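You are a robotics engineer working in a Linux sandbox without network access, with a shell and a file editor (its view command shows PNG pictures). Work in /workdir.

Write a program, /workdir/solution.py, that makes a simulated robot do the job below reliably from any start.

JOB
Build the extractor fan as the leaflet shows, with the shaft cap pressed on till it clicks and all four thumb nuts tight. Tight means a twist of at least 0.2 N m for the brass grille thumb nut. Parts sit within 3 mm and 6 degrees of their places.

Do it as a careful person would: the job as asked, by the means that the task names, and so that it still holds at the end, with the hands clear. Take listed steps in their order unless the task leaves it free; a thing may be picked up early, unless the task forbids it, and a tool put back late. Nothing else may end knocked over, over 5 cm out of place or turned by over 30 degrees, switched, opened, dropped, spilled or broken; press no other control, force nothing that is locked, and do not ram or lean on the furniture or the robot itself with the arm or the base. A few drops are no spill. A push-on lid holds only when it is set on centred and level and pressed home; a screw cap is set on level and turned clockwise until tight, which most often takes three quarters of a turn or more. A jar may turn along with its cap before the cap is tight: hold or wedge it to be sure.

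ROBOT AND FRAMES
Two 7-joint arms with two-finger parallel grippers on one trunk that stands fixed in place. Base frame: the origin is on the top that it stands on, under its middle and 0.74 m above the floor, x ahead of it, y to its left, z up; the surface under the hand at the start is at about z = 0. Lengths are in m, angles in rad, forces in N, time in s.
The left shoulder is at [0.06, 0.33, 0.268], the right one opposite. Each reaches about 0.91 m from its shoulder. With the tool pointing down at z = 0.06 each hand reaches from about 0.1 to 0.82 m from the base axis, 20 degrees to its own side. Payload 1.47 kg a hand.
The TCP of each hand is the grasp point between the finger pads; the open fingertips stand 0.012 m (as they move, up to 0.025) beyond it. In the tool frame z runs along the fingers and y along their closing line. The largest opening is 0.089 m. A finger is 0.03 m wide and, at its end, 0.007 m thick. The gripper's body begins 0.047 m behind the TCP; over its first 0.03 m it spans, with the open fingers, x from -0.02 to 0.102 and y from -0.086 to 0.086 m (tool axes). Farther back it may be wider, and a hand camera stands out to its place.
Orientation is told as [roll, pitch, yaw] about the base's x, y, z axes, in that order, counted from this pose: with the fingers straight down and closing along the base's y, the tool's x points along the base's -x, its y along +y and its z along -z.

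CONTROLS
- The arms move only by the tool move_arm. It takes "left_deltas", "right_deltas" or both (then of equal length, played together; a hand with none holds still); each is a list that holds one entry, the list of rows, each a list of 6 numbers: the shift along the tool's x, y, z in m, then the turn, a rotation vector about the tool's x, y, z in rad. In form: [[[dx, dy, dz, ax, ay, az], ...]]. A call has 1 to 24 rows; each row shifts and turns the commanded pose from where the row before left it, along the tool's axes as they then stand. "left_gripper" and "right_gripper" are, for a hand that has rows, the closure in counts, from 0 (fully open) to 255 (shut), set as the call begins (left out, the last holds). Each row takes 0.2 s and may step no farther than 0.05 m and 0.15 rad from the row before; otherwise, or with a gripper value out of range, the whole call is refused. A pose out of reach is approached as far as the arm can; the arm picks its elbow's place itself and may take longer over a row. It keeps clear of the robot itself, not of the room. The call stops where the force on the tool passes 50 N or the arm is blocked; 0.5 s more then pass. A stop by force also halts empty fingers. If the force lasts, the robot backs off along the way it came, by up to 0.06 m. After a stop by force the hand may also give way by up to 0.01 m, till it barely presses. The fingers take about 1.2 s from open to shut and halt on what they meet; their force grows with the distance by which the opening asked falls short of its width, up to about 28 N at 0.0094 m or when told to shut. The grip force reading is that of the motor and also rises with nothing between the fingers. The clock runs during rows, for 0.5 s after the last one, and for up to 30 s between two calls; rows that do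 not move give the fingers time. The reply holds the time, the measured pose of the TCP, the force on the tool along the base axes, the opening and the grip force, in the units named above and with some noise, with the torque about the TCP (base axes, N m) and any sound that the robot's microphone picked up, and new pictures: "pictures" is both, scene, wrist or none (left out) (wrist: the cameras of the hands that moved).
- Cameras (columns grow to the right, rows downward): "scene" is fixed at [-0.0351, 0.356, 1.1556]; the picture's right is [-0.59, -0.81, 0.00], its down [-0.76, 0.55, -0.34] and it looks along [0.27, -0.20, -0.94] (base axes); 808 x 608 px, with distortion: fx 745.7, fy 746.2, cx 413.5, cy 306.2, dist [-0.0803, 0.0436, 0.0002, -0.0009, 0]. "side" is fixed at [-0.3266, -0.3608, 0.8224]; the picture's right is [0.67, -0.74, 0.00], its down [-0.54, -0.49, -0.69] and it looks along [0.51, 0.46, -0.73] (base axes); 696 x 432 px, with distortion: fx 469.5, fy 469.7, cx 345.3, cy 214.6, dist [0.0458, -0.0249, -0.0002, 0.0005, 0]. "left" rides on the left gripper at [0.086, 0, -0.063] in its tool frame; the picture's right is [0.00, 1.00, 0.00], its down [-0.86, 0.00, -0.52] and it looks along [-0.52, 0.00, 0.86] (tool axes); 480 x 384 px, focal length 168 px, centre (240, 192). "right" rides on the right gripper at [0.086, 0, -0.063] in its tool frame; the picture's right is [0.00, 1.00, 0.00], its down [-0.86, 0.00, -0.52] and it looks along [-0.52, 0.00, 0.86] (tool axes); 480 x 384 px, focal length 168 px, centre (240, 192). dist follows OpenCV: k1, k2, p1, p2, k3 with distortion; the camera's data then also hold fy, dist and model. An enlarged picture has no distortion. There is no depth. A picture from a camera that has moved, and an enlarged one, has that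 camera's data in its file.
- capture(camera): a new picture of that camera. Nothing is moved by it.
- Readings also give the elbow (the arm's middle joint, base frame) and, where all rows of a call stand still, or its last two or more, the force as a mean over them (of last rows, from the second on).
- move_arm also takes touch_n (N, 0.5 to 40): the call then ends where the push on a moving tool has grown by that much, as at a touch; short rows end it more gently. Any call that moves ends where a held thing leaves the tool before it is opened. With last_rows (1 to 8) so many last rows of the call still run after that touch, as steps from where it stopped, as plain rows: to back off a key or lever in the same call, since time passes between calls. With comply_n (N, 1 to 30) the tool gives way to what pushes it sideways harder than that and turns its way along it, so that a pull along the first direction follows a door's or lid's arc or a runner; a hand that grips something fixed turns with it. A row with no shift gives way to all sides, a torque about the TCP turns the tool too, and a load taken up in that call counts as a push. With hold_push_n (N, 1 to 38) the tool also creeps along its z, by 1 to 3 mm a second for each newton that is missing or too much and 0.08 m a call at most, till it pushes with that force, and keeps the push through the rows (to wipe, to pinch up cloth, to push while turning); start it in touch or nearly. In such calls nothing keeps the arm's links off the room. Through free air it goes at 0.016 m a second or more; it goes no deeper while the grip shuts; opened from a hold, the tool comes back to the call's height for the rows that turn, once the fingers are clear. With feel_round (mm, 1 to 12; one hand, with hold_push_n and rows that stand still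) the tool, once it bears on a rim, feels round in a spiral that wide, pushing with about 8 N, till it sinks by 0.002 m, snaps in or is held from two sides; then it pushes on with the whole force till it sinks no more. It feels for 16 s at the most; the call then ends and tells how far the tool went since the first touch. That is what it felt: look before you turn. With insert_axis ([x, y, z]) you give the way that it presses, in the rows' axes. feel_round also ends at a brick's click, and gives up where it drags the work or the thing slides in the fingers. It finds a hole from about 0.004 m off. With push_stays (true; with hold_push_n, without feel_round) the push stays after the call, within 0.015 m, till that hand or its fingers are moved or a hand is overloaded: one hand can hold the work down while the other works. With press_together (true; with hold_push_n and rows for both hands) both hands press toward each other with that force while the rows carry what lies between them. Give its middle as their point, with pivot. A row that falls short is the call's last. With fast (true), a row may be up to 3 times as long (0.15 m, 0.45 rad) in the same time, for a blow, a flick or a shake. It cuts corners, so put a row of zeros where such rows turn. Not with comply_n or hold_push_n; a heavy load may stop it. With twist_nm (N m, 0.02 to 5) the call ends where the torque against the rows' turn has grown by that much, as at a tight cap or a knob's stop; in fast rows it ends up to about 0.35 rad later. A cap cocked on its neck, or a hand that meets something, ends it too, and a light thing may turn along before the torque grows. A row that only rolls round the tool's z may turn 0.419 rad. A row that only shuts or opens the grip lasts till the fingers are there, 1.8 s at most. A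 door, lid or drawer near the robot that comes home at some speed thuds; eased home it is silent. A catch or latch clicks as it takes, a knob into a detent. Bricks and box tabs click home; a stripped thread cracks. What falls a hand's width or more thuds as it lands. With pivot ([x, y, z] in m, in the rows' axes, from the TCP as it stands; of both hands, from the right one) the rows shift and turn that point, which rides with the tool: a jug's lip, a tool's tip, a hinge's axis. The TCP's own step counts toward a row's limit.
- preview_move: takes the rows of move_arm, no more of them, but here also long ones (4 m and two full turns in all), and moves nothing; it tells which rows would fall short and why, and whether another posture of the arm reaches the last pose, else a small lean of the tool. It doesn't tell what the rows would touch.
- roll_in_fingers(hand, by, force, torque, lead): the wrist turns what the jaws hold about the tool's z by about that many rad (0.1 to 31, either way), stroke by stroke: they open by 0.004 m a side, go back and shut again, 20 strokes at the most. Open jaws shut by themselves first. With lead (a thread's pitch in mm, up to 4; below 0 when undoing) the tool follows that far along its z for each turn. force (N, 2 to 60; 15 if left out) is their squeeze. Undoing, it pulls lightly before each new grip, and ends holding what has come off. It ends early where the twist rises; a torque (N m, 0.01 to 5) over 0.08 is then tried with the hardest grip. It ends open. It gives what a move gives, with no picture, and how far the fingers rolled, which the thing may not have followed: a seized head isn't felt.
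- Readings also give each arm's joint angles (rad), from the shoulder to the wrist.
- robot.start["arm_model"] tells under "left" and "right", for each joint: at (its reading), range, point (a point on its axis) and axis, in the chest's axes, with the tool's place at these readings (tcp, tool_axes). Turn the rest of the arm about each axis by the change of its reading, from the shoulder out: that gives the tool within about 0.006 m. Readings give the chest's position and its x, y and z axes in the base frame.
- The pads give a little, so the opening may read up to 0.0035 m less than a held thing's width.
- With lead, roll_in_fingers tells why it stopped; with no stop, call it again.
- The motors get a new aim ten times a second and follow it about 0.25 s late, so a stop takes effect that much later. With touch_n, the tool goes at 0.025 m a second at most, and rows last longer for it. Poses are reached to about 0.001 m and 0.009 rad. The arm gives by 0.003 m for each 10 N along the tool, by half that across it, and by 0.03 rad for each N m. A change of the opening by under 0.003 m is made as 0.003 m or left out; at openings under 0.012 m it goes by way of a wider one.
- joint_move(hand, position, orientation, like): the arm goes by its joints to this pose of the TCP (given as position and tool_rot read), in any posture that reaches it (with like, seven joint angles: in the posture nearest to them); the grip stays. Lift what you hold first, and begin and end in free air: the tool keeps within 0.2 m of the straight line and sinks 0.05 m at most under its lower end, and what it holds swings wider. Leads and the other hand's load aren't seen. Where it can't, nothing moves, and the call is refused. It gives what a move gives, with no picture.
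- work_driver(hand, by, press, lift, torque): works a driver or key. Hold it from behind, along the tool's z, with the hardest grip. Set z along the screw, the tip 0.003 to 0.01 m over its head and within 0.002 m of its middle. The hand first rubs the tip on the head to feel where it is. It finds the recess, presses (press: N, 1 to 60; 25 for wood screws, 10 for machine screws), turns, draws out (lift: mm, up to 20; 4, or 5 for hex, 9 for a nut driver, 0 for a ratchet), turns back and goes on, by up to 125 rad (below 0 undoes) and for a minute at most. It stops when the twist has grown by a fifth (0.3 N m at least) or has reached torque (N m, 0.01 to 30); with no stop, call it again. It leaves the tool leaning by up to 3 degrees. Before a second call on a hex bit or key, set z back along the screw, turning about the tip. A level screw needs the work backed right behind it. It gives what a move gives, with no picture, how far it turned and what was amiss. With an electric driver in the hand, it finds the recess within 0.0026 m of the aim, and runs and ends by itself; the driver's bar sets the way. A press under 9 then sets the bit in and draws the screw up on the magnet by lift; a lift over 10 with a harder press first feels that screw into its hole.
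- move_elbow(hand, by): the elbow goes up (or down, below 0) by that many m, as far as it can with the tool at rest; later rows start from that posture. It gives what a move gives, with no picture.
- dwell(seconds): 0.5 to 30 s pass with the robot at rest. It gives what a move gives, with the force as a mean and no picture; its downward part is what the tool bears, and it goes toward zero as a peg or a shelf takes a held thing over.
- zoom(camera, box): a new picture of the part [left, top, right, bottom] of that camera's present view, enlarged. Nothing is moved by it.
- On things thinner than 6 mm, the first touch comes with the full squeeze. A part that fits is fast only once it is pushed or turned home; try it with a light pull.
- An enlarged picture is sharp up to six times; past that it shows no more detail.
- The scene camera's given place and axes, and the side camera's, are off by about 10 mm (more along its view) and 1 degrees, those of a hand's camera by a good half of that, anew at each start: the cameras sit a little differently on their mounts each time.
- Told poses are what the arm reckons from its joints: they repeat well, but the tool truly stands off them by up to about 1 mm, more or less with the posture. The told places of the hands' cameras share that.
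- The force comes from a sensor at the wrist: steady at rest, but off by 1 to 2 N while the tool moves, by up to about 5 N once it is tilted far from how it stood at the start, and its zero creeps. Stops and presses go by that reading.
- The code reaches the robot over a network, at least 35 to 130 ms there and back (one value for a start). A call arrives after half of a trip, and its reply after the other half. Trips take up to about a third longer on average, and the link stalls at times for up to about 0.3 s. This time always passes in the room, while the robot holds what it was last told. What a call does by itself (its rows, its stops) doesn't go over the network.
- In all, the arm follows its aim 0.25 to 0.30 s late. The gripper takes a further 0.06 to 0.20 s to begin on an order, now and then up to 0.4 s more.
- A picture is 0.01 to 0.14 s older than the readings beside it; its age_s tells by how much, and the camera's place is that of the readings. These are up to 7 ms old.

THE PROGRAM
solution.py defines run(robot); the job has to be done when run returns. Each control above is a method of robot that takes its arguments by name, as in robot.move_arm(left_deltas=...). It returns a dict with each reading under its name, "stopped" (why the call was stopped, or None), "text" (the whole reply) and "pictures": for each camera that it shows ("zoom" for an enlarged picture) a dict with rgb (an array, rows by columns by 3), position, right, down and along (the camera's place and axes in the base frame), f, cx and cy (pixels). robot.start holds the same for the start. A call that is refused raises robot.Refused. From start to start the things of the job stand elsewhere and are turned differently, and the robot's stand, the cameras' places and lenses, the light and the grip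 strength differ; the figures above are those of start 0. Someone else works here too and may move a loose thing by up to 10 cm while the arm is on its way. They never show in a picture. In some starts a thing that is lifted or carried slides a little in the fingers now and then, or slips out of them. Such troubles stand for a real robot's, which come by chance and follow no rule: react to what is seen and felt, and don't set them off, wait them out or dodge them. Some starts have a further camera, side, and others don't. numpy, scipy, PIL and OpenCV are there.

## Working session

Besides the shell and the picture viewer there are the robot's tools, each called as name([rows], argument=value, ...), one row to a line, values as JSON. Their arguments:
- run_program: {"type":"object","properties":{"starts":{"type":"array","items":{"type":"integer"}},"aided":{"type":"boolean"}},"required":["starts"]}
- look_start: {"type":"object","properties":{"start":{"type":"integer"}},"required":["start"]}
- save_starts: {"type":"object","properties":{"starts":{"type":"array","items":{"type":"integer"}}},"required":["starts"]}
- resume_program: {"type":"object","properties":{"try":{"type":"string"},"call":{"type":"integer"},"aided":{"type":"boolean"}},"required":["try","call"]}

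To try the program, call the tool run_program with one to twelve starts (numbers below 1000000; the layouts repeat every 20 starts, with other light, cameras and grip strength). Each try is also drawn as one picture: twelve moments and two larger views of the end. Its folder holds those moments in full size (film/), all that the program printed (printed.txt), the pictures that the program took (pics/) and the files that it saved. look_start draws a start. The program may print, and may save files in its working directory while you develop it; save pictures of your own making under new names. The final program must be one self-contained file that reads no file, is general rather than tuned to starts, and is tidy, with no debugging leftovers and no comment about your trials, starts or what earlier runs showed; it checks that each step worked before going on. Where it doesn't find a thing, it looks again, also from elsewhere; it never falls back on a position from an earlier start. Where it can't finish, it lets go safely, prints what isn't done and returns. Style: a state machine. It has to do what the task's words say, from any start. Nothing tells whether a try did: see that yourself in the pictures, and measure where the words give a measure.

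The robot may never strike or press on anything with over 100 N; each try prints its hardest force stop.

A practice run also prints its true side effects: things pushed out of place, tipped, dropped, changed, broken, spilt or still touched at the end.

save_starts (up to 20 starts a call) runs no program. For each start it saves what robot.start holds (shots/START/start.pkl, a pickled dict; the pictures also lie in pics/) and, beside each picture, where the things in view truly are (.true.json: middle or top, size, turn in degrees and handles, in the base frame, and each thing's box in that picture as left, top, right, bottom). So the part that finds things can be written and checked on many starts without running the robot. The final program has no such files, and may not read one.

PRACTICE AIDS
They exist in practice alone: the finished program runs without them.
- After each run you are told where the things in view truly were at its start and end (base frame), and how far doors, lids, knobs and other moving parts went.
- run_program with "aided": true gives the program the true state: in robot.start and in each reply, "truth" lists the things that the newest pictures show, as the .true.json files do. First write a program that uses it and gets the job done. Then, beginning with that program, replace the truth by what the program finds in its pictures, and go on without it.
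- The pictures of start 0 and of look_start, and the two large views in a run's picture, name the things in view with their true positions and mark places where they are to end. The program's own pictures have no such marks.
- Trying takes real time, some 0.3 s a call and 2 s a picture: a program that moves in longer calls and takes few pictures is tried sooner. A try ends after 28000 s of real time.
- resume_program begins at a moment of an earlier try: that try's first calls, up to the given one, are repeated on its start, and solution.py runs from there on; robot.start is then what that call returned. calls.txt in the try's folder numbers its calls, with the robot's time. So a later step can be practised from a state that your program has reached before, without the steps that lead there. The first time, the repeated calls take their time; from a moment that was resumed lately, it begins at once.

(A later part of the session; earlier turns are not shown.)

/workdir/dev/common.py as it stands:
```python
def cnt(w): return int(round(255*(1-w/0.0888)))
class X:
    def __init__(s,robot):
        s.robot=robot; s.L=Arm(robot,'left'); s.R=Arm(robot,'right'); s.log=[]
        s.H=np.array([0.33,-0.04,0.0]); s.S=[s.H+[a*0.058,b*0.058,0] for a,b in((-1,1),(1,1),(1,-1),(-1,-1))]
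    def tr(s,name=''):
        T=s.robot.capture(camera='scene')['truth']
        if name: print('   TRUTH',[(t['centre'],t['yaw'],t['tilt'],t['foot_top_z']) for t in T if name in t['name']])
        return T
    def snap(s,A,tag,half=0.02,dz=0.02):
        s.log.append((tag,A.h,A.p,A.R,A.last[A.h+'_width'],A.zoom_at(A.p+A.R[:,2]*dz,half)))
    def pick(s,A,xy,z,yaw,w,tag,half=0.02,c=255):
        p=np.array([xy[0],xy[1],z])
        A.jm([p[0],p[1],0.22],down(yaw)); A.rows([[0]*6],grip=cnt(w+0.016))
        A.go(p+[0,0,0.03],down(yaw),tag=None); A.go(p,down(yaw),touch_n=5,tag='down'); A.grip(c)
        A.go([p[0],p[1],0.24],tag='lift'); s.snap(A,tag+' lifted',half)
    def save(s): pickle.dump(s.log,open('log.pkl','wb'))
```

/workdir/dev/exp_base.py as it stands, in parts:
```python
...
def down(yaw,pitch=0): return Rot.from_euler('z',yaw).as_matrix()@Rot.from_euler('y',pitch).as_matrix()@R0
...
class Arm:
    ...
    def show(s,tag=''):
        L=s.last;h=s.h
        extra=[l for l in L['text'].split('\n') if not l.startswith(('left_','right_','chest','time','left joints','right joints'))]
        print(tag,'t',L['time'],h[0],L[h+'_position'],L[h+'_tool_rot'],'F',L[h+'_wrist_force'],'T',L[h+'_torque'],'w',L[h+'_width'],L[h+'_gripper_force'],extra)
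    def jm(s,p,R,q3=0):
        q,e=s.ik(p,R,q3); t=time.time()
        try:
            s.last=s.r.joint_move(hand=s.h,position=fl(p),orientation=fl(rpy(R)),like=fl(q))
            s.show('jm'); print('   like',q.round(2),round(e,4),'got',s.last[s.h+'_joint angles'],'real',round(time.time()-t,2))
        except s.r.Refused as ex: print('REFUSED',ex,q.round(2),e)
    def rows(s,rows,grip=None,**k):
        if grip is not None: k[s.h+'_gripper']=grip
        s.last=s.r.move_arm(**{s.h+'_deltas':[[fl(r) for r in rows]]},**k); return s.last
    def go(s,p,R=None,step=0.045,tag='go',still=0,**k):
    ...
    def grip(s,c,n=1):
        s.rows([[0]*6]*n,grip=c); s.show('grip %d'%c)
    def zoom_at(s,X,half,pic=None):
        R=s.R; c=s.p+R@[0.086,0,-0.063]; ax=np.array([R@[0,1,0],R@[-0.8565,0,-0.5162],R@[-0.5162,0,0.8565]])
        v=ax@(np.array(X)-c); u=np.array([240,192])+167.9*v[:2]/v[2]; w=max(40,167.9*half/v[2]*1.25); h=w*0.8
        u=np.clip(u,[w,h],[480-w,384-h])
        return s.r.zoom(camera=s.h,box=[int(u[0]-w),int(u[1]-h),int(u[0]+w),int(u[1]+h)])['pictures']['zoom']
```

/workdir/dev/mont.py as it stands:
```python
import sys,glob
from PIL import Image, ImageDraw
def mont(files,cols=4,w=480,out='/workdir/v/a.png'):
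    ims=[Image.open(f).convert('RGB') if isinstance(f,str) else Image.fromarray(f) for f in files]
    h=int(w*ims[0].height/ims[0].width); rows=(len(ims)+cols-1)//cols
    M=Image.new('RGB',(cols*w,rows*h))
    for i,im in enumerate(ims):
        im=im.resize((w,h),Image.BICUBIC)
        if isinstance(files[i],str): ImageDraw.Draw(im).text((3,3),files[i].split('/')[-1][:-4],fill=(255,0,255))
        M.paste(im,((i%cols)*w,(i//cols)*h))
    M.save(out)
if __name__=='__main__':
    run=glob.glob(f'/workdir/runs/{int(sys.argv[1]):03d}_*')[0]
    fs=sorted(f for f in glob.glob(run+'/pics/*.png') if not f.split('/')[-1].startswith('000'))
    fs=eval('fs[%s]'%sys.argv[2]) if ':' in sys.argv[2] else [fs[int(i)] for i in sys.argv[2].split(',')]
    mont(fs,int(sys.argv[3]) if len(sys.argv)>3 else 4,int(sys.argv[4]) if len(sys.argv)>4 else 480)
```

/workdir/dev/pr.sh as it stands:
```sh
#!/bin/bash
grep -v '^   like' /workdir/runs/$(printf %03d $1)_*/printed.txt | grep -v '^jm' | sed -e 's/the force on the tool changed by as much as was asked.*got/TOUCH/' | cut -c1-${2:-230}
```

```bash
cd /workdir; bash dev/pr.sh 11 300 | sed -e 's/TRUTH.*(\[0.38/TRUTH ([0.38/'
```

```text
[0.286, -0.525, -0.003, 2.697, -0.007, 0.974, -0.29]
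spin -2.56 t 401.5 r [0.3483, -0.2478, 0.1713] [-0.013, 0.002, -0.007] F [0.3, 0.4, -0.4] T [-0.07, 0.06, 0.0] w 0.036 0.1 []
   q [0.778, -0.585, -0.473, 2.686, -0.314, 1.019, -2.59] real 2.5
   TR False
spin 5.70 t 405.8 r [0.3474, -0.2478, 0.1697] [-0.005, 0.007, 0.572] F [0.4, 0.6, 0.0] T [-0.09, 0.07, -0.01] w 0.0 22.5 []
   q [-0.363, -0.639, 0.618, 2.686, 0.403, 1.042, 2.512] real 3.5
   TRUTH [([0.181, 0.309, 0.007], 122.0, 0, [0.0, 0.014]), ([0.229, 0.315, 0.016], 81.0, 0, [0.009, 0.023]), ([0.337, -0.265, 0.016], -162.0, 0, [0.009, 0.023])]
spin -5.70 t 410.3 r [0.3477, -0.2473, 0.1698] [-0.009, 0.003, 0.0] F [0.3, 0.6, 0.2] T [-0.09, 0.06, 0.0] w 0.034 0.0 []
   q [0.785, -0.586, -0.482, 2.69, -0.316, 1.014, -2.594] real 2.8
spin 5.70 t 414.6 r [0.3475, -0.2473, 0.1684] [-0.005, 0.011, 0.571] F [0.5, 0.6, 0.0] T [-0.09, 0.09, 0.0] w 0.0 22.0 []
   q [-0.36, -0.632, 0.618, 2.684, 0.398, 1.038, 2.519] real 3.1
   TRUTH [([0.181, 0.309, 0.007], 122.0, 0, [0.0, 0.014]), ([0.229, 0.315, 0.016], 81.0, 0, [0.009, 0.023]), ([0.337, -0.265, 0.016], -162.0, 0, [0.009, 0.023])]
spin -5.70 t 418.8 r [0.3474, -0.2472, 0.1689] [-0.011, 0.005, -0.005] F [0.1, 0.5, 0.0] T [-0.08, 0.02, 0.0] w 0.034 0.1 []
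   q [0.766, -0.579, -0.464, 2.691, -0.302, 1.011, -2.601] real 2.6
spin 5.70 t 423.1 r [0.3474, -0.2475, 0.1673] [-0.003, 0.007, 0.573] F [0.2, 0.5, 0.3] T [-0.07, 0.02, -0.02] w 0.0 23.1 []
   q [-0.346, -0.627, 0.606, 2.69, 0.393, 1.03, 2.522] real 3.2
   TRUTH [([0.181, 0.309, 0.007], 122.0, 0, [0.0, 0.014]), ([0.229, 0.315, 0.016], 81.0, 0, [0.009, 0.023]), ([0.337, -0.265, 0.016], -162.0, 0, [0.009, 0.023])]
spin -5.70 t 427.6 r [0.3477, -0.2475, 0.1672] [-0.011, 0.005, -0.005] F [0.0, 0.2, 0.1] T [-0.03, 0.01, 0.0] w 0.034 0.2 []
   q [0.771, -0.578, -0.471, 2.693, -0.309, 1.005, -2.595] real 3.1
spin 5.70 t 431.9 r [0.3475, -0.2474, 0.1661] [-0.004, 0.008, 0.572] F [0.4, 0.1, 0.1] T [-0.02, 0.06, -0.01] w 0.0 22.4 []
   q [-0.342, -0.621, 0.602, 2.691, 0.387, 1.026, 2.527] real 3.4
   TRUTH [([0.181, 0.309, 0.007], 122.0, 0, [0.0, 0.014]), ([0.229, 0.315, 0.016], 81.0, 0, [0.009, 0.023]), ([0.337, -0.265, 0.016], -162.0, 0, [0.009, 0.023])]
spin -5.70 t 436.4 r [0.3474, -0.2474, 0.1654] [-0.007, 0.004, -0.005] F [0.7, 1.0, -0.2] T [-0.13, 0.1, -0.01] w 0.034 0.0 []
   q [0.771, -0.576, -0.473, 2.698, -0.307, 0.997, -2.597] real 2.9
spin 5.70 t 440.7 r [0.3475, -0.2478, 0.1642] [-0.004, 0.007, 0.571] F [0.1, 0.5, 0.1] T [-0.07, 0.03, -0.01] w 0.0 22.7 []
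   q [-0.34, -0.618, 0.604, 2.695, 0.391, 1.018, 2.527] real 3.3
   TRUTH [([0.181, 0.309, 0.007], 122.0, 0, [0.0, 0.014]), ([0.229, 0.315, 0.016], 81.0, 0, [0.009, 0.023]), ([0.337, -0.265, 0.016], -162.0, 0, [0.009, 0.023])]
spin -5.70 t 445.2 r [0.3475, -0.2479, 0.1638] [-0.008, 0.007, -0.009] F [0.1, 0.6, -0.1] T [-0.09, 0.03, -0.01] w 0.034 0.0 []
   q [0.77, -0.571, -0.473, 2.698, -0.305, 0.993, -2.599] real 2.8
row 1 steps farther than a row can; nothing moved
spin 5.70 t 449.7 r [0.3478, -0.2475, 0.1626] [-0.004, 0.007, 0.572] F [0.1, 0.1, 0.0] T [-0.02, 0.02, -0.01] w 0.0 22.8 []
   q [-0.339, -0.614, 0.604, 2.698, 0.389, 1.011, 2.529] real 3.3
   TRUTH [([0.181, 0.309, 0.007], 122.0, 0, [0.0, 0.014]), ([0.229, 0.315, 0.016], 81.0, 0, [0.009, 0.023]), ([0.337, -0.265, 0.016], -162.0, 0, [0.009, 0.023])]
spin -5.70 t 454.6 r [0.3473, -0.2477, 0.1623] [-0.01, 0.003, -0.007] F [0.3, 0.5, -0.5] T [-0.07, 0.05, -0.01] w 0.034 0.1 []
   q [0.766, -0.569, -0.469, 2.704, -0.309, 0.986, -2.597] real 3.3
spin 5.00 t 460.1 r [0.3477, -0.2476, 0.1629] [0.002, 0.009, 1.272] F [0.5, 0.5, -0.3] T [-0.07, 0.08, -0.01] w 0.0 22.6 []
   q [-0.216, -0.574, 0.489, 2.702, 0.302, 0.986, 1.901] real 4.6
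   TRUTH [([0.181, 0.309, 0.007], 122.0, 0, [0.0, 0.014]), ([0.229, 0.315, 0.016], 81.0, 0, [0.009, 0.023]), ([0.337, -0.265, 0.016], -162.0, 0, [0.009, 0.023])]
spin 0.05 t 461.4 r [0.3479, -0.2478, 0.1627] [0.002, 0.008, 1.226] F [0.3, 0.7, -0.1] T [-0.12, 0.05, -0.01] w 0.0 22.9 []
   q [-0.227, -0.576, 0.497, 2.702, 0.307, 0.988, 1.943] real 0.9
spin 0.05 t 462.5 r [0.3479, -0.2476, 0.1629] [0.002, 0.009, 1.178] F [0.2, 0.5, -0.2] T [-0.08, 0.05, -0.02] w 0.0 22.2 []
   q [-0.215, -0.574, 0.487, 2.702, 0.302, 0.984, 1.995] real 0.8
spin 0.05 t 463.6 r [0.3477, -0.2478, 0.1625] [0.002, 0.009, 1.126] F [-0.2, 0.5, 0.1] T [-0.08, -0.02, -0.02] w 0.0 22.8 []
   q [-0.227, -0.576, 0.497, 2.702, 0.309, 0.986, 2.042] real 0.9
spin 0.05 t 464.7 r [0.3477, -0.2477, 0.1625] [0.002, 0.009, 1.079] F [-0.1, 0.6, 0.0] T [-0.08, -0.01, -0.01] w 0.0 23.0 []
   q [-0.236, -0.578, 0.506, 2.702, 0.316, 0.99, 2.082] real 0.8
spin 0.05 t 465.8 r [0.3478, -0.2476, 0.1625] [0.002, 0.009, 1.031] F [0.1, 0.4, -0.2] T [-0.07, 0.02, -0.01] w 0.0 23.2 []
   q [-0.246, -0.581, 0.515, 2.702, 0.323, 0.991, 2.124] real 0.8
spin 0.05 t 466.9 r [0.3478, -0.2476, 0.1624] [0.002, 0.009, 0.981] F [0.2, 0.7, -0.3] T [-0.11, 0.03, -0.01] w 0.0 22.3 []
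   q [-0.255, -0.583, 0.525, 2.7, 0.33, 0.993, 2.168] real 0.8
spin 0.05 t 468.0 r [0.3478, -0.2477, 0.1623] [0.002, 0.009, 0.928] F [0.4, 0.5, -0.3] T [-0.07, 0.07, -0.01] w 0.0 22.9 []
   q [-0.267, -0.586, 0.534, 2.7, 0.337, 0.995, 2.215] real 0.8
spin 0.05 t 469.1 r [0.3478, -0.2476, 0.1622] [0.002, 0.009, 0.882] F [0.2, 0.5, -0.5] T [-0.08, 0.02, -0.01] w 0.0 22.7 []
   q [-0.276, -0.588, 0.543, 2.7, 0.344, 0.997, 2.255] real 0.8
spin 0.05 t 470.2 r [0.3478, -0.2476, 0.1631] [0.002, 0.009, 0.827] F [0.2, 0.5, -0.6] T [-0.08, 0.03, -0.02] w 0.0 22.4 []
   q [-0.286, -0.593, 0.552, 2.697, 0.351, 1.002, 2.302] real 0.8
spin 0.05 t 471.3 r [0.3477, -0.2476, 0.1629] [-0.005, 0.005, 0.777] F [-0.1, 0.8, -0.4] T [-0.12, 0.0, -0.02] w 0.0 22.9 []
   q [-0.295, -0.604, 0.564, 2.704, 0.361, 0.998, 2.349] real 0.8
spin 0.05 t 472.4 r [0.3476, -0.2477, 0.1627] [-0.005, 0.003, 0.726] F [0.2, 0.4, -0.2] T [-0.05, 0.04, -0.02] w 0.0 22.9 []
   q [-0.304, -0.607, 0.572, 2.704, 0.368, 1.0, 2.393] real 0.8
spin 0.05 t 473.5 r [0.3475, -0.2478, 0.1626] [-0.007, 0.005, 0.679] F [0.0, 0.8, -0.3] T [-0.12, 0.01, -0.01] w 0.0 22.5 []
   q [-0.314, -0.611, 0.583, 2.704, 0.375, 1.002, 2.435] real 0.8
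spin 0.05 t 474.6 r [0.3474, -0.2478, 0.1623] [-0.005, 0.005, 0.628] F [0.1, 0.4, -0.3] T [-0.07, 0.03, -0.01] w 0.0 22.8 []
   q [-0.325, -0.614, 0.593, 2.702, 0.382, 1.004, 2.478] real 0.8
spin 0.05 t 475.8 r [0.3474, -0.2478, 0.1622] [-0.005, 0.005, 0.576] F [-0.1, 0.4, -0.3] T [-0.06, -0.01, -0.01] w 0.0 22.5 []
   q [-0.335, -0.618, 0.602, 2.702, 0.389, 1.007, 2.524] real 0.8
   TRUTH [([0.181, 0.309, 0.007], 122.0, 0, [0.0, 0.014]), ([0.229, 0.315, 0.016], 81.0, 0, [0.009, 0.023]), ([0.337, -0.265, 0.016], -162.0, 0, [0.009, 0.023])]
```

```bash
cd /workdir && sed -n 270,284p runs/011_start3/calls.txt; ls runs/011_start3 runs/011_start3/film; ls runs/011_start3/pics | tail -20
```

```text
270 384.3 s joint_move
271 385.8 s move_arm
272 387.4 s move_arm
273 389.4 s move_arm
274 390.9 s move_arm
275 392.7 s move_arm
276 392.8 s zoom
277 394.4 s joint_move
278 395.5 s move_arm
279 397.6 s move_arm
280 397.7 s capture
281 401.5 s move_arm
282 405.8 s move_arm
283 405.9 s capture
284 410.3 s move_arm
runs/011_start3:
calls.txt
film
film.png
pics
printed.txt
solution.py

runs/011_start3/film:
00_224s.png
01_250s.png
02_279s.png
03_294s.png
04_327s.png
05_363s.png
06_398s.png
07_415s.png
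08_432s.png
09_441s.png
10_460s.png
11_476s.png
324_scene.json
324_scene.png
327_scene.json
327_scene.png
330_scene.json
330_scene.png
333_scene.json
333_scene.png
336_scene.json
336_scene.png
339_scene.json
339_scene.png
343_scene.json
343_scene.png
346_scene.json
346_scene.png
361_scene.json
361_scene.png
```

View /workdir/runs/011_start3/film.png

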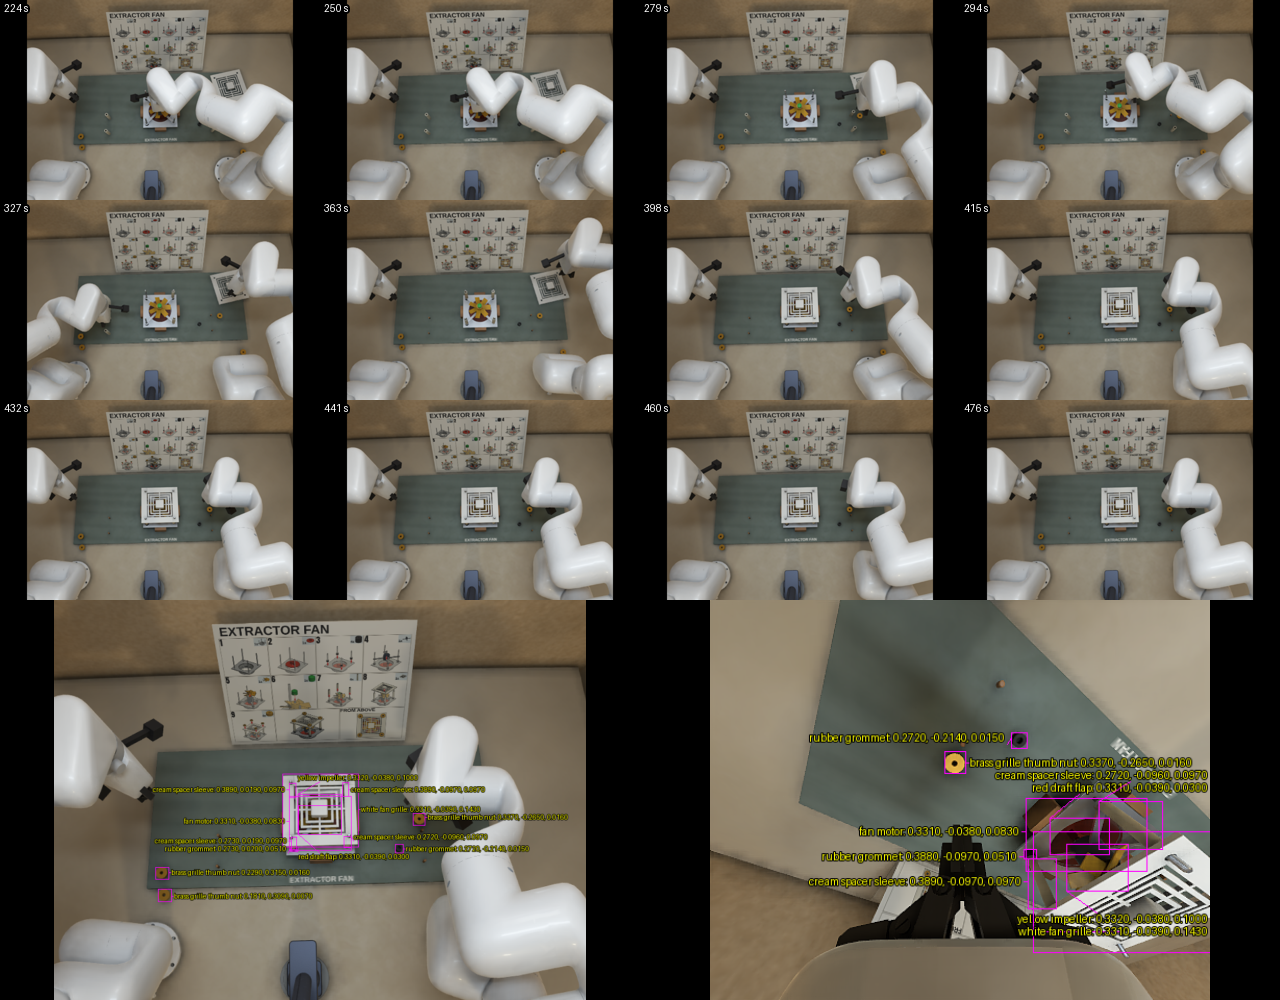

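```bash
cd /workdir
cat > dev/e8.py <<'E'
def run(robot):
    x=X(robot); L,Rr,H,S=x.L,x.R,x.H,x.S
    q=lambda: Rr.last['right_joint angles']
    def spin(a,grip,dz=0.,step=0.419,**k):
        n=int(np.ceil(abs(a)/step)); t=time.time()
        Rr.rows([[0]*6]+[[0,0,dz/n,0,0,a/n]]*n,grip=grip,**k); Rr.show('spin %.2f'%a); print('   q',q(),'real',round(time.time()-t,1))
    Rr.grip(cnt(0.05))
    Rr.jm([0.28,-0.27,0.12],down(-2.9)); x.log.append(('peg','right',Rr.p,Rr.R,0,Rr.zoom_at([0.31,-0.27,0.015],0.02)))
    x.pick(Rr,[0.272,-0.214],0.009+0.002+0.025,-2.5,0.016,'grommet',c=cnt(0.0150))
    Rr.jm(S[3]+[0.0005,0.001,0.24],down(-1.57)); Rr.go(S[3]+[0.0005,0.001,0.19],down(-1.57)); x.snap(Rr,'gr above',0.025,0.03)
    Rr.go(S[3]+[0.0005,0.001,0.178],down(-1.57))
    for i in range(6):
        Rr.rows([[0,0,0.002,0,0,0],[0]*6,[0]*6]); Rr.show('gr')
    x.snap(Rr,'gr on',0.025,0.02); x.tr('grommet')
    Rr.go(S[3]+[0,0,0.24]); x.tr('grommet')
    Rr.jm([0.28,-0.2,0.22],down(-2.5)); Rr.go([0.28,-0.2,0.038]); Rr.grip(cnt(0.03)); Rr.go([0.28,-0.2,0.2])
    x.pick(Rr,[0.337,-0.265],0.009+0.005+0.025,-3.14,0.026,'nut')
    Rr.jm(S[2]+[0.0005,0.001,0.24],down(-1.57)); Rr.go(S[2]+[0.0005,0.001,0.19],down(-1.57)); x.snap(Rr,'nut above',0.025,0.03); Rr.go(S[2]+[0.0005,0.001,0.16],touch_n=3,step=0.005,tag='nut'); x.tr('nut')
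    x.save()
    if Rr.last['right_width']<0.02: return
    print(q())
    spin(-(q()[6]+2.6)/0.9,cnt(0.036))
    for i in range(6):
        spin(5.7,255,dz=5.7/6.283*0.001,twist_nm=0.1); x.tr('nut')
        spin(-5.7,cnt(0.034))
    spin(4.0,255,dz=4.0/6.283*0.001,twist_nm=0.1,step=0.25); x.tr('nut')
    for i in range(20):
        spin(0.08,255)
    x.tr('nut')
E
cat dev/exp_base.py dev/common.py dev/e8.py > solution.py
```

```text
(no output)
```

resume_program(try="010_start3", call=280, aided=true)

```text
start 3: the program ran to its end; ended at 533 s after 82 calls; force stops 0; side effects: fn nut is still touched; picture: runs/012_start3/film.png
truly, at the start (base frame, m): red draft flap middle [0.455, 0.12, 0.02], turned -90.0 degrees; fan motor middle [0.512, 0.323, 0.047], turned 27.0 degrees; yellow impeller middle [0.46, -0.19, 0.022], turned -90.0 degrees; white fan grille middle [0.449, -0.372, 0.019], turned 12.0 degrees; rubber grommet middle [0.515, -0.021, 0.015], turned 113.0 degrees; cream spacer sleeve middle [0.31, 0.19, 0.045], turned -90.0 degrees; rubber grommet middle [0.137, 0.129, 0.006], turned -180.0 degrees; cream spacer sleeve middle [0.24, 0.19, 0.045], turned -90.0 degrees; rubber grommet middle [0.348, -0.165, 0.015], turned -161.0 degrees; cream spacer sleeve middle [0.31, -0.27, 0.045], turned -90.0 degrees; rubber grommet middle [0.213, -0.211, 0.015], turned -52.0 degrees; cream spacer sleeve middle [0.24, -0.27, 0.045], turned -90.0 degrees; green shaft cap middle [0.278, -0.462, 0.008], turned -125.0 degrees; brass grille thumb nut middle [0.181, 0.309, 0.007], turned 122.0 degrees; brass grille thumb nut middle [0.228, 0.314, 0.016], turned 81.0 degrees; brass grille thumb nut middle [0.305, -0.309, 0.016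], turned -141.0 degrees
truly, at the end (base frame, m): red draft flap middle [0.331, -0.039, 0.03], turned -91.0 degrees; fan motor middle [0.332, -0.038, 0.083], turned -1.0 degrees; yellow impeller middle [0.332, -0.038, 0.101], turned -91.0 degrees; white fan grille middle [0.332, -0.038, 0.144], turned -1.0 degrees; cream spacer sleeve middle [0.39, 0.018, 0.097], turned -90.0 degrees; rubber grommet middle [0.273, 0.02, 0.051], turned 71.0 degrees; cream spacer sleeve middle [0.274, 0.02, 0.097], turned -175.0 degrees; rubber grommet middle [0.388, -0.098, 0.052], turned -143.0 degrees; cream spacer sleeve middle [0.388, -0.097, 0.098], turned -89.0 degrees; rubber grommet middle [0.28, -0.199, 0.015], turned -32.0 degrees; cream spacer sleeve middle [0.272, -0.095, 0.099], turned -2.0 degrees; brass grille thumb nut middle [0.181, 0.309, 0.007], turned 122.0 degrees; brass grille thumb nut middle [0.229, 0.315, 0.016], turned 81.0 degrees; brass grille thumb nut middle [0.388, -0.097, 0.146], turned -93.0 degrees; brass grille thumb nut middle [0.141, -0.399, 0.007], turned -2.0 degrees; fan mounting frame middle [0.331, -0.039, 0.081], turned -91.0 degrees
 0.08 t 520.3 r [0.3888, -0.0977, 0.1646] [0.01, -0.003, 2.567] F [-2.3, -0.1, -0.4] T [-0.15, 0.12, 0.26] w 0.0251 27.4 []
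   q [0.38, -0.136, 0.232, 2.377, 0.038, 0.908, 1.161] real 5.8
spin 0.08 t 521.4 r [0.3892, -0.0976, 0.1647] [0.005, 0.003, 2.485] F [-2.2, 0.7, -0.3] T [-0.1, 0.09, 0.21] w 0.0257 28.3 []
   q [0.374, -0.14, 0.239, 2.382, 0.037, 0.899, 1.244] real 7.0
spin 0.08 t 522.5 r [0.3899, -0.0971, 0.1648] [0.005, 0.006, 2.4] F [-0.7, -0.9, -0.4] T [-0.18, -0.02, 0.13] w 0.0251 27.2 []
   q [0.367, -0.138, 0.246, 2.379, 0.035, 0.901, 1.33] real 7.6
spin 0.08 t 523.6 r [0.3891, -0.0975, 0.1643] [0.0, 0.0, 2.316] F [0.0, -0.1, -0.4] T [-0.07, 0.05, 0.08] w 0.0251 27.8 []
   q [0.36, -0.141, 0.25, 2.386, 0.045, 0.895, 1.403] real 5.9
spin 0.08 t 524.7 r [0.389, -0.0964, 0.1652] [0.002, 0.0, 2.238] F [-0.1, -0.1, -0.3] T [-0.12, 0.02, 0.02] w 0.0248 27.7 []
   q [0.354, -0.141, 0.257, 2.382, 0.045, 0.901, 1.485] real 5.7
spin 0.08 t 525.8 r [0.3889, -0.0969, 0.1643] [0.002, -0.002, 2.155] F [-0.2, 0.8, -0.4] T [-0.11, 0.05, -0.04] w 0.0241 28.0 []
   q [0.347, -0.141, 0.262, 2.384, 0.049, 0.897, 1.564] real 5.9
spin 0.08 t 527.0 r [0.3889, -0.0972, 0.1645] [0.005, -0.002, 2.089] F [-2.1, -0.2, -0.6] T [-0.15, 0.08, 0.24] w 0.0238 27.8 []
   q [0.342, -0.14, 0.267, 2.381, 0.049, 0.902, 1.63] real 7.8
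spin 0.08 t 528.1 r [0.3889, -0.0974, 0.1645] [0.007, 0.004, 2.012] F [-2.9, -2.3, -0.4] T [-0.16, 0.1, 0.36] w 0.0238 27.3 []
   q [0.335, -0.14, 0.276, 2.381, 0.045, 0.904, 1.71] real 7.3
spin 0.08 t 529.2 r [0.3886, -0.0979, 0.1644] [0.007, 0.005, 1.934] F [-2.7, -2.2, -0.6] T [-0.19, 0.08, 0.49] w 0.0241 28.0 []
   q [0.33, -0.141, 0.281, 2.381, 0.045, 0.904, 1.787] real 7.5
spin 0.08 t 530.5 r [0.3889, -0.0978, 0.1645] [0.005, 0.003, 1.852] F [-3.6, -2.8, -0.1] T [-0.07, 0.06, 0.42] w 0.0241 27.8 []
   q [0.323, -0.141, 0.286, 2.382, 0.049, 0.902, 1.868] real 6.8
spin 0.08 t 531.6 r [0.3887, -0.0969, 0.1646] [0.005, 0.0, 1.766] F [-3.5, -1.2, -0.3] T [-0.18, 0.11, 0.36] w 0.0248 28.1 []
   q [0.318, -0.141, 0.291, 2.381, 0.056, 0.902, 1.946] real 5.8
spin 0.08 t 532.7 r [0.3887, -0.0981, 0.1645] [0.007, 0.003, 1.688] F [-2.5, -0.8, -0.6] T [-0.13, 0.04, 0.31] w 0.0251 27.9 []
   q [0.311, -0.141, 0.298, 2.382, 0.054, 0.904, 2.026] real 5.7
   TRUTH [([0.181, 0.309, 0.007], 122.0, 0, [0.0, 0.014]), ([0.229, 0.315, 0.016], 81.0, 0, [0.009, 0.023]), ([0.388, -0.097, 0.146], -93.0, 1, [0.139, 0.153]), ([0.141, -0.399, 0.007], -2.0, 0, [0.0, 0.014])]
```

```bash
cd /workdir; bash dev/pr.sh 12 900 | sed -e 's/TRUTH.*(\[0.38/TRUTH ([0.38/' | cut -c1-250
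```

```text
grip 111 t 399.5 r [0.3484, -0.2471, 0.1714] [0.003, -0.003, -2.564] F [0.3, 0.7, -0.1] T [-0.1, 0.05, 0.0] w 0.0502 0.1 []
down t 407.8 r [0.2721, -0.2139, 0.0363] [0.0, 0.002, -2.501] F [0.1, 0.7, 0.0] T [-0.11, 0.02, -0.01] w 0.032 0.0 []
grip 212 t 409.2 r [0.272, -0.2139, 0.0363] [0.0, 0.004, -2.501] F [0.1, 0.7, 0.1] T [-0.1, 0.02, 0.0] w 0.0152 1.3 []
lift t 410.9 r [0.2731, -0.2137, 0.239] [0.0, 0.004, -2.501] F [0.6, 0.3, 0.0] T [-0.06, 0.1, -0.01] w 0.0152 1.6 []
go t 413.9 r [0.2726, -0.0969, 0.1901] [0.0, 0.0, -1.569] F [0.0, 0.6, 0.1] T [-0.1, 0.0, -0.01] w 0.0152 0.9 []
go t 414.9 r [0.2725, -0.097, 0.1781] [0.0, 0.002, -1.578] F [0.1, 0.8, 0.1] T [-0.11, 0.01, 0.0] w 0.0152 0.6 []
gr t 416.2 r [0.2724, -0.097, 0.1766] [0.0, 0.002, -1.578] F [0.4, 0.9, 0.1] T [-0.05, 0.04, 0.0] w 0.0152 1.1 []
gr t 417.6 r [0.2721, -0.0971, 0.1743] [0.0, 0.002, -1.578] F [0.2, 0.4, 0.0] T [-0.05, 0.04, 0.0] w 0.0152 0.4 []
gr t 419.0 r [0.2726, -0.0971, 0.1726] [0.0, 0.002, -1.578] F [0.0, 1.2, 0.4] T [-0.08, 0.03, 0.0] w 0.0152 0.5 []
gr t 420.3 r [0.2724, -0.0969, 0.1704] [0.0, 0.002, -1.578] F [0.4, 1.2, 0.5] T [-0.08, 0.05, -0.01] w 0.0152 1.1 []
gr t 421.7 r [0.2724, -0.0967, 0.1685] [0.0, 0.002, -1.578] F [0.3, 1.5, 0.3] T [-0.11, 0.02, 0.0] w 0.0152 0.6 []
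gr t 423.0 r [0.2723, -0.0965, 0.1664] [0.0, 0.002, -1.578] F [0.1, 1.0, 0.1] T [-0.1, 0.02, -0.01] w 0.0152 0.5 []
   TRUTH ([0.388, -0.097, 0.051], -142.0, 0, [0.045, 0.057]), ([0.272, -0.097, 0.145], 27.0, 5, [0.138, 0.152])]
go t 424.4 r [0.2721, -0.0985, 0.2394] [0.002, 0.003, -1.578] F [0.1, 0.5, 0.0] T [-0.08, 0.03, -0.02] w 0.0152 0.4 []
   TRUTH ([0.388, -0.097, 0.051], -142.0, 0, [0.045, 0.057]), ([0.272, -0.097, 0.214], 19.0, 3, [0.207, 0.22])]
go t 427.8 r [0.2804, -0.1998, 0.0386] [-0.002, 0.0, -2.501] F [0.3, 0.2, 0.5] T [-0.12, -0.01, -0.01] w 0.0152 0.4 []
grip 169 t 429.2 r [0.2796, -0.2003, 0.0383] [-0.002, 0.0, -2.499] F [0.0, 0.4, -0.1] T [-0.07, 0.0, -0.01] w 0.03 0.0 []
go t 430.7 r [0.2802, -0.1998, 0.1998] [-0.002, 0.004, -2.5] F [0.6, 0.7, -0.2] T [-0.11, 0.09, -0.02] w 0.03 0.0 []
down t 436.8 r [0.3373, -0.2646, 0.0391] [0.004, 0.0, 3.137] F [0.1, 0.6, 0.1] T [-0.09, 0.03, -0.01] w 0.0419 0.0 []
grip 255 t 438.7 r [0.3372, -0.2646, 0.0391] [0.004, 0.0, 3.137] F [0.4, 0.9, 0.2] T [-0.11, 0.04, 0.0] w 0.0238 27.9 []
lift t 440.4 r [0.3365, -0.2652, 0.2399] [0.004, 0.0, 3.137] F [0.3, 0.6, -0.7] T [-0.09, 0.04, -0.02] w 0.0238 27.5 []
go t 443.9 r [0.3886, -0.0972, 0.1895] [-0.002, 0.0, -1.573] F [0.2, 0.2, -0.2] T [-0.04, 0.04, -0.01] w 0.0238 27.7 []
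nut t 445.8 r [0.3885, -0.097, 0.1735] [-0.002, 0.0, -1.573] F [1.5, 0.9, 0.2] T [-0.09, 0.03, 0.0] w 0.0238 27.7 ["stopped in row 5 (right hand): TOUCH"]
   TRUTH ([0.389, -0.098, 0.151], -67.0, 0, [0.144, 0.158]), ([0.141, -0.399, 0.007], -2.0, 0, [0.0, 0.014])]
[0.599, -0.152, 0.017, 2.372, 0.003, 0.923, -0.955]
spin -1.83 t 448.4 r [0.3881, -0.0977, 0.1736] [-0.002, 0.0, 0.261] F [0.4, 0.5, -0.1] T [-0.07, 0.06, -0.01] w 0.036 0.0 []
   q [0.716, -0.157, -0.098, 2.375, -0.021, 0.923, -2.772] real 5.7
spin 5.70 t 453.4 r [0.3883, -0.0978, 0.1729] [-0.002, 0.003, 0.838] F [0.2, -2.1, 3.3] T [-0.11, 0.08, 0.01] w 0.0251 27.8 []
   q [0.236, -0.164, 0.372, 2.374, 0.072, 0.925, 2.864] real 31.5
   TRUTH ([0.389, -0.098, 0.15], -34.0, 0, [0.143, 0.157]), ([0.141, -0.399, 0.007], -2.0, 0, [0.0, 0.014])]
spin -5.70 t 457.9 r [0.3886, -0.0974, 0.1717] [0.004, -0.002, 0.265] F [0.1, 0.2, -0.3] T [-0.04, 0.03, 0.0] w 0.0343 0.0 []
   q [0.641, -0.154, -0.026, 2.379, -0.002, 0.913, -2.789] real 8.1
spin 5.70 t 462.2 r [0.3888, -0.0975, 0.1711] [0.0, -0.002, 0.838] F [0.8, 0.3, -0.2] T [-0.06, 0.08, 0.01] w 0.0257 27.9 []
   q [0.173, -0.166, 0.431, 2.377, 0.087, 0.916, 2.85] real 25.4
   TRUTH ([0.389, -0.098, 0.149], 0.0, 0, [0.142, 0.156]), ([0.141, -0.399, 0.007], -2.0, 0, [0.0, 0.014])]
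spin -5.70 t 466.5 r [0.3885, -0.0974, 0.1706] [0.0, -0.002, 0.258] F [0.1, 0.3, -0.4] T [-0.06, 0.02, -0.01] w 0.0343 0.0 []
   q [0.593, -0.15, 0.023, 2.379, 0.003, 0.911, -2.787] real 5.5
spin 5.70 t 471.0 r [0.3888, -0.0976, 0.1698] [0.0, -0.002, 0.84] F [-0.1, 0.0, 1.9] T [-0.1, 0.1, -0.01] w 0.0244 28.2 []
   q [0.229, -0.161, 0.379, 2.379, 0.075, 0.911, 2.857] real 26.0
   TRUTH ([0.389, -0.097, 0.148], 32.0, 0, [0.141, 0.155]), ([0.141, -0.399, 0.007], -2.0, 0, [0.0, 0.014])]
spin -5.70 t 475.3 r [0.3887, -0.0973, 0.1692] [0.0, -0.002, 0.264] F [0.2, 0.6, -0.2] T [-0.09, 0.03, -0.02] w 0.0343 0.1 []
   q [0.625, -0.148, -0.009, 2.382, -0.002, 0.906, -2.787] real 6.4
spin 5.70 t 480.8 r [0.3887, -0.0977, 0.1682] [0.0, 0.002, 0.843] F [0.1, 0.4, 0.1] T [-0.05, 0.04, -0.03] w 0.0238 27.9 []
   q [0.173, -0.161, 0.433, 2.379, 0.084, 0.911, 2.847] real 32.1
   TRUTH ([0.389, -0.097, 0.147], 70.0, 0, [0.14, 0.154]), ([0.141, -0.399, 0.007], -2.0, 0, [0.0, 0.014])]
spin -5.70 t 485.0 r [0.3885, -0.0975, 0.1678] [0.002, -0.005, 0.262] F [0.3, 1.0, -0.2] T [-0.14, 0.04, -0.02] w 0.034 0.2 []
   q [0.585, -0.15, 0.03, 2.389, 0.005, 0.897, -2.793] real 5.5
spin 5.70 t 490.1 r [0.3886, -0.0978, 0.167] [0.0, 0.002, 0.838] F [0.3, 0.1, 0.2] T [-0.05, 0.04, 0.0] w 0.0251 27.9 []
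   q [0.232, -0.155, 0.375, 2.382, 0.072, 0.906, 2.864] real 28.0
   TRUTH ([0.389, -0.097, 0.146], 103.0, 0, [0.139, 0.153]), ([0.141, -0.399, 0.007], -2.0, 0, [0.0, 0.014])]
spin -5.70 t 494.4 r [0.3885, -0.0975, 0.1667] [0.004, 0.002, 0.258] F [0.1, 0.6, -0.5] T [-0.08, 0.02, -0.02] w 0.034 0.1 []
   q [0.621, -0.143, -0.007, 2.386, 0.003, 0.901, -2.787] real 4.5
spin 5.70 t 499.7 r [0.3889, -0.0977, 0.1657] [0.0, 0.003, 0.838] F [-0.9, 0.3, 2.9] T [-0.15, 0.02, 0.01] w 0.0257 27.9 []
   q [0.176, -0.154, 0.429, 2.382, 0.08, 0.904, 2.855] real 27.1
   TRUTH ([0.389, -0.097, 0.145], 137.0, 0, [0.138, 0.152]), ([0.141, -0.399, 0.007], -2.0, 0, [0.0, 0.014])]
spin -5.70 t 504.1 r [0.3888, -0.0971, 0.1651] [0.001, 0.0, 0.262] F [0.2, 0.5, -0.3] T [-0.08, 0.04, -0.01] w 0.0343 0.2 []
   q [0.581, -0.141, 0.035, 2.386, 0.009, 0.895, -2.794] real 5.2
spin 4.00 t 509.3 r [0.3892, -0.0974, 0.1646] [0.0, 0.0, -3.009] F [0.1, 0.5, -0.2] T [-0.08, 0.05, -0.04] w 0.0248 27.1 ['stopped in row 15 (right hand): the torque grew by the amount asked; the commanded pose is now the measured one']
   q [0.435, -0.141, 0.176, 2.386, 0.031, 0.895, 0.459] real 26.8
   TRUTH ([0.389, -0.097, 0.145], -53.0, 0, [0.138, 0.152]), ([0.141, -0.399, 0.007], -2.0, 0, [0.0, 0.014])]
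spin 0.08 t 510.6 r [0.3892, -0.0974, 0.1646] [0.0, 0.0, -3.084] F [0.4, 1.0, -0.3] T [-0.04, 0.06, 0.12] w 0.0248 27.8 []
   q [0.429, -0.141, 0.183, 2.386, 0.033, 0.895, 0.532] real 5.8
spin 0.08 t 511.7 r [0.3892, -0.0974, 0.1646] [0.0, 0.0, 3.117] F [0.4, 0.4, -0.6] T [-0.1, 0.0, 0.17] w 0.0248 27.8 []
   q [0.422, -0.141, 0.188, 2.386, 0.033, 0.895, 0.613] real 5.9
spin 0.08 t 512.8 r [0.3891, -0.0978, 0.1647] [0.002, 0.0, 3.04] F [0.3, 0.5, -0.4] T [-0.06, 0.01, 0.14] w 0.0248 28.2 []
   q [0.417, -0.141, 0.194, 2.386, 0.035, 0.895, 0.689] real 6.0
spin 0.08 t 513.9 r [0.3891, -0.0978, 0.1647] [0.002, 0.0, 2.964] F [0.4, 0.1, -0.3] T [-0.07, 0.04, 0.24] w 0.0248 27.6 []
   q [0.41, -0.141, 0.201, 2.386, 0.035, 0.895, 0.766] real 5.6
spin 0.08 t 515.0 r [0.389, -0.0979, 0.1647] [0.002, 0.0, 2.887] F [0.0, -0.1, 0.0] T [-0.11, 0.04, 0.29] w 0.0248 27.9 []
   q [0.405, -0.141, 0.206, 2.386, 0.037, 0.897, 0.841] real 5.7
spin 0.08 t 516.1 r [0.389, -0.0979, 0.1647] [0.002, 0.0, 2.805] F [0.2, 0.1, -0.5] T [-0.09, -0.02, 0.34] w 0.0248 28.0 []
   q [0.398, -0.141, 0.213, 2.386, 0.037, 0.897, 0.923] real 5.9
spin 0.08 t 517.2 r [0.3889, -0.0979, 0.1645] [0.002, 0.0, 2.725] F [-0.1, 0.1, -0.2] T [-0.07, -0.02, 0.32] w 0.0248 28.1 []
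   q [0.393, -0.141, 0.218, 2.386, 0.038, 0.895, 1.002] real 5.7
spin 0.08 t 519.1 r [0.3889, -0.0978, 0.1644] [0.005, 0.0, 2.644] F [-1.6, -1.1, -0.3] T [-0.11, 0.05, 0.21] w 0.0251 27.7 []
   q [0.386, -0.14, 0.225, 2.384, 0.038, 0.899, 1.084] real 10.0
spin 0.08 t 520.3 r [0.3888, -0.0977, 0.1646] [0.01, -0.003, 2.567] F [-2.3, -0.1, -0.4] T [-0.15, 0.12, 0.26] w 0.0251 27.4 []
   q [0.38, -0.136, 0.232, 2.377, 0.038, 0.908, 1.161] real 5.8
spin 0.08 t 521.4 r [0.3892, -0.0976, 0.1647] [0.005, 0.003, 2.485] F [-2.2, 0.7, -0.3] T [-0.1, 0.09, 0.21] w 0.0257 28.3 []
   q [0.374, -0.14, 0.239, 2.382, 0.037, 0.899, 1.244] real 7.0
spin 0.08 t 522.5 r [0.3899, -0.0971, 0.1648] [0.005, 0.006, 2.4] F [-0.7, -0.9, -0.4] T [-0.18, -0.02, 0.13] w 0.0251 27.2 []
   q [0.367, -0.138, 0.246, 2.379, 0.035, 0.901, 1.33] real 7.6
spin 0.08 t 523.6 r [0.3891, -0.0975, 0.1643] [0.0, 0.0, 2.316] F [0.0, -0.1, -0.4] T [-0.07, 0.05, 0.08] w 0.0251 27.8 []
   q [0.36, -0.141, 0.25, 2.386, 0.045, 0.895, 1.403] real 5.9
spin 0.08 t 524.7 r [0.389, -0.0964, 0.1652] [0.002, 0.0, 2.238] F [-0.1, -0.1, -0.3] T [-0.12, 0.02, 0.02] w 0.0248 27.7 []
   q [0.354, -0.141, 0.257, 2.382, 0.045, 0.901, 1.485] real 5.7
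spin 0.08 t 525.8 r [0.3889, -0.0969, 0.1643] [0.002, -0.002, 2.155] F [-0.2, 0.8, -0.4] T [-0.11, 0.05, -0.04] w 0.0241 28.0 []
   q [0.347, -0.141, 0.262, 2.384, 0.049, 0.897, 1.564] real 5.9
spin 0.08 t 527.0 r [0.3889, -0.0972, 0.1645] [0.005, -0.002, 2.089] F [-2.1, -0.2, -0.6] T [-0.15, 0.08, 0.24] w 0.0238 27.8 []
   q [0.342, -0.14, 0.267, 2.381, 0.049, 0.902, 1.63] real 7.8
spin 0.08 t 528.1 r [0.3889, -0.0974, 0.1645] [0.007, 0.004, 2.012] F [-2.9, -2.3, -0.4] T [-0.16, 0.1, 0.36] w 0.0238 27.3 []
   q [0.335, -0.14, 0.276, 2.381, 0.045, 0.904, 1.71] real 7.3
spin 0.08 t 529.2 r [0.3886, -0.0979, 0.1644] [0.007, 0.005, 1.934] F [-2.7, -2.2, -0.6] T [-0.19, 0.08, 0.49] w 0.0241 28.0 []
   q [0.33, -0.141, 0.281, 2.381, 0.045, 0.904, 1.787] real 7.5
spin 0.08 t 530.5 r [0.3889, -0.0978, 0.1645] [0.005, 0.003, 1.852] F [-3.6, -2.8, -0.1] T [-0.07, 0.06, 0.42] w 0.0241 27.8 []
   q [0.323, -0.141, 0.286, 2.382, 0.049, 0.902, 1.868] real 6.8
spin 0.08 t 531.6 r [0.3887, -0.0969, 0.1646] [0.005, 0.0, 1.766] F [-3.5, -1.2, -0.3] T [-0.18, 0.11, 0.36] w 0.0248 28.1 []
   q [0.318, -0.141, 0.291, 2.381, 0.056, 0.902, 1.946] real 5.8
spin 0.08 t 532.7 r [0.3887, -0.0981, 0.1645] [0.007, 0.003, 1.688] F [-2.5, -0.8, -0.6] T [-0.13, 0.04, 0.31] w 0.0251 27.9 []
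   q [0.311, -0.141, 0.298, 2.382, 0.054, 0.904, 2.026] real 5.7
   TRUTH ([0.388, -0.097, 0.146], -93.0, 1, [0.139, 0.153]), ([0.141, -0.399, 0.007], -2.0, 0, [0.0, 0.014])]
```

```bash
cd /workdir
python3 - <<'E'
import sys; sys.path.insert(0,'dev')
from mont import mont
import glob
mont([glob.glob(f'shots/{s}/pics/*_{"left" if s%2 else "right"}.png')[0] for s in range(20)],5,384)
E
```

```text
(no output)
```

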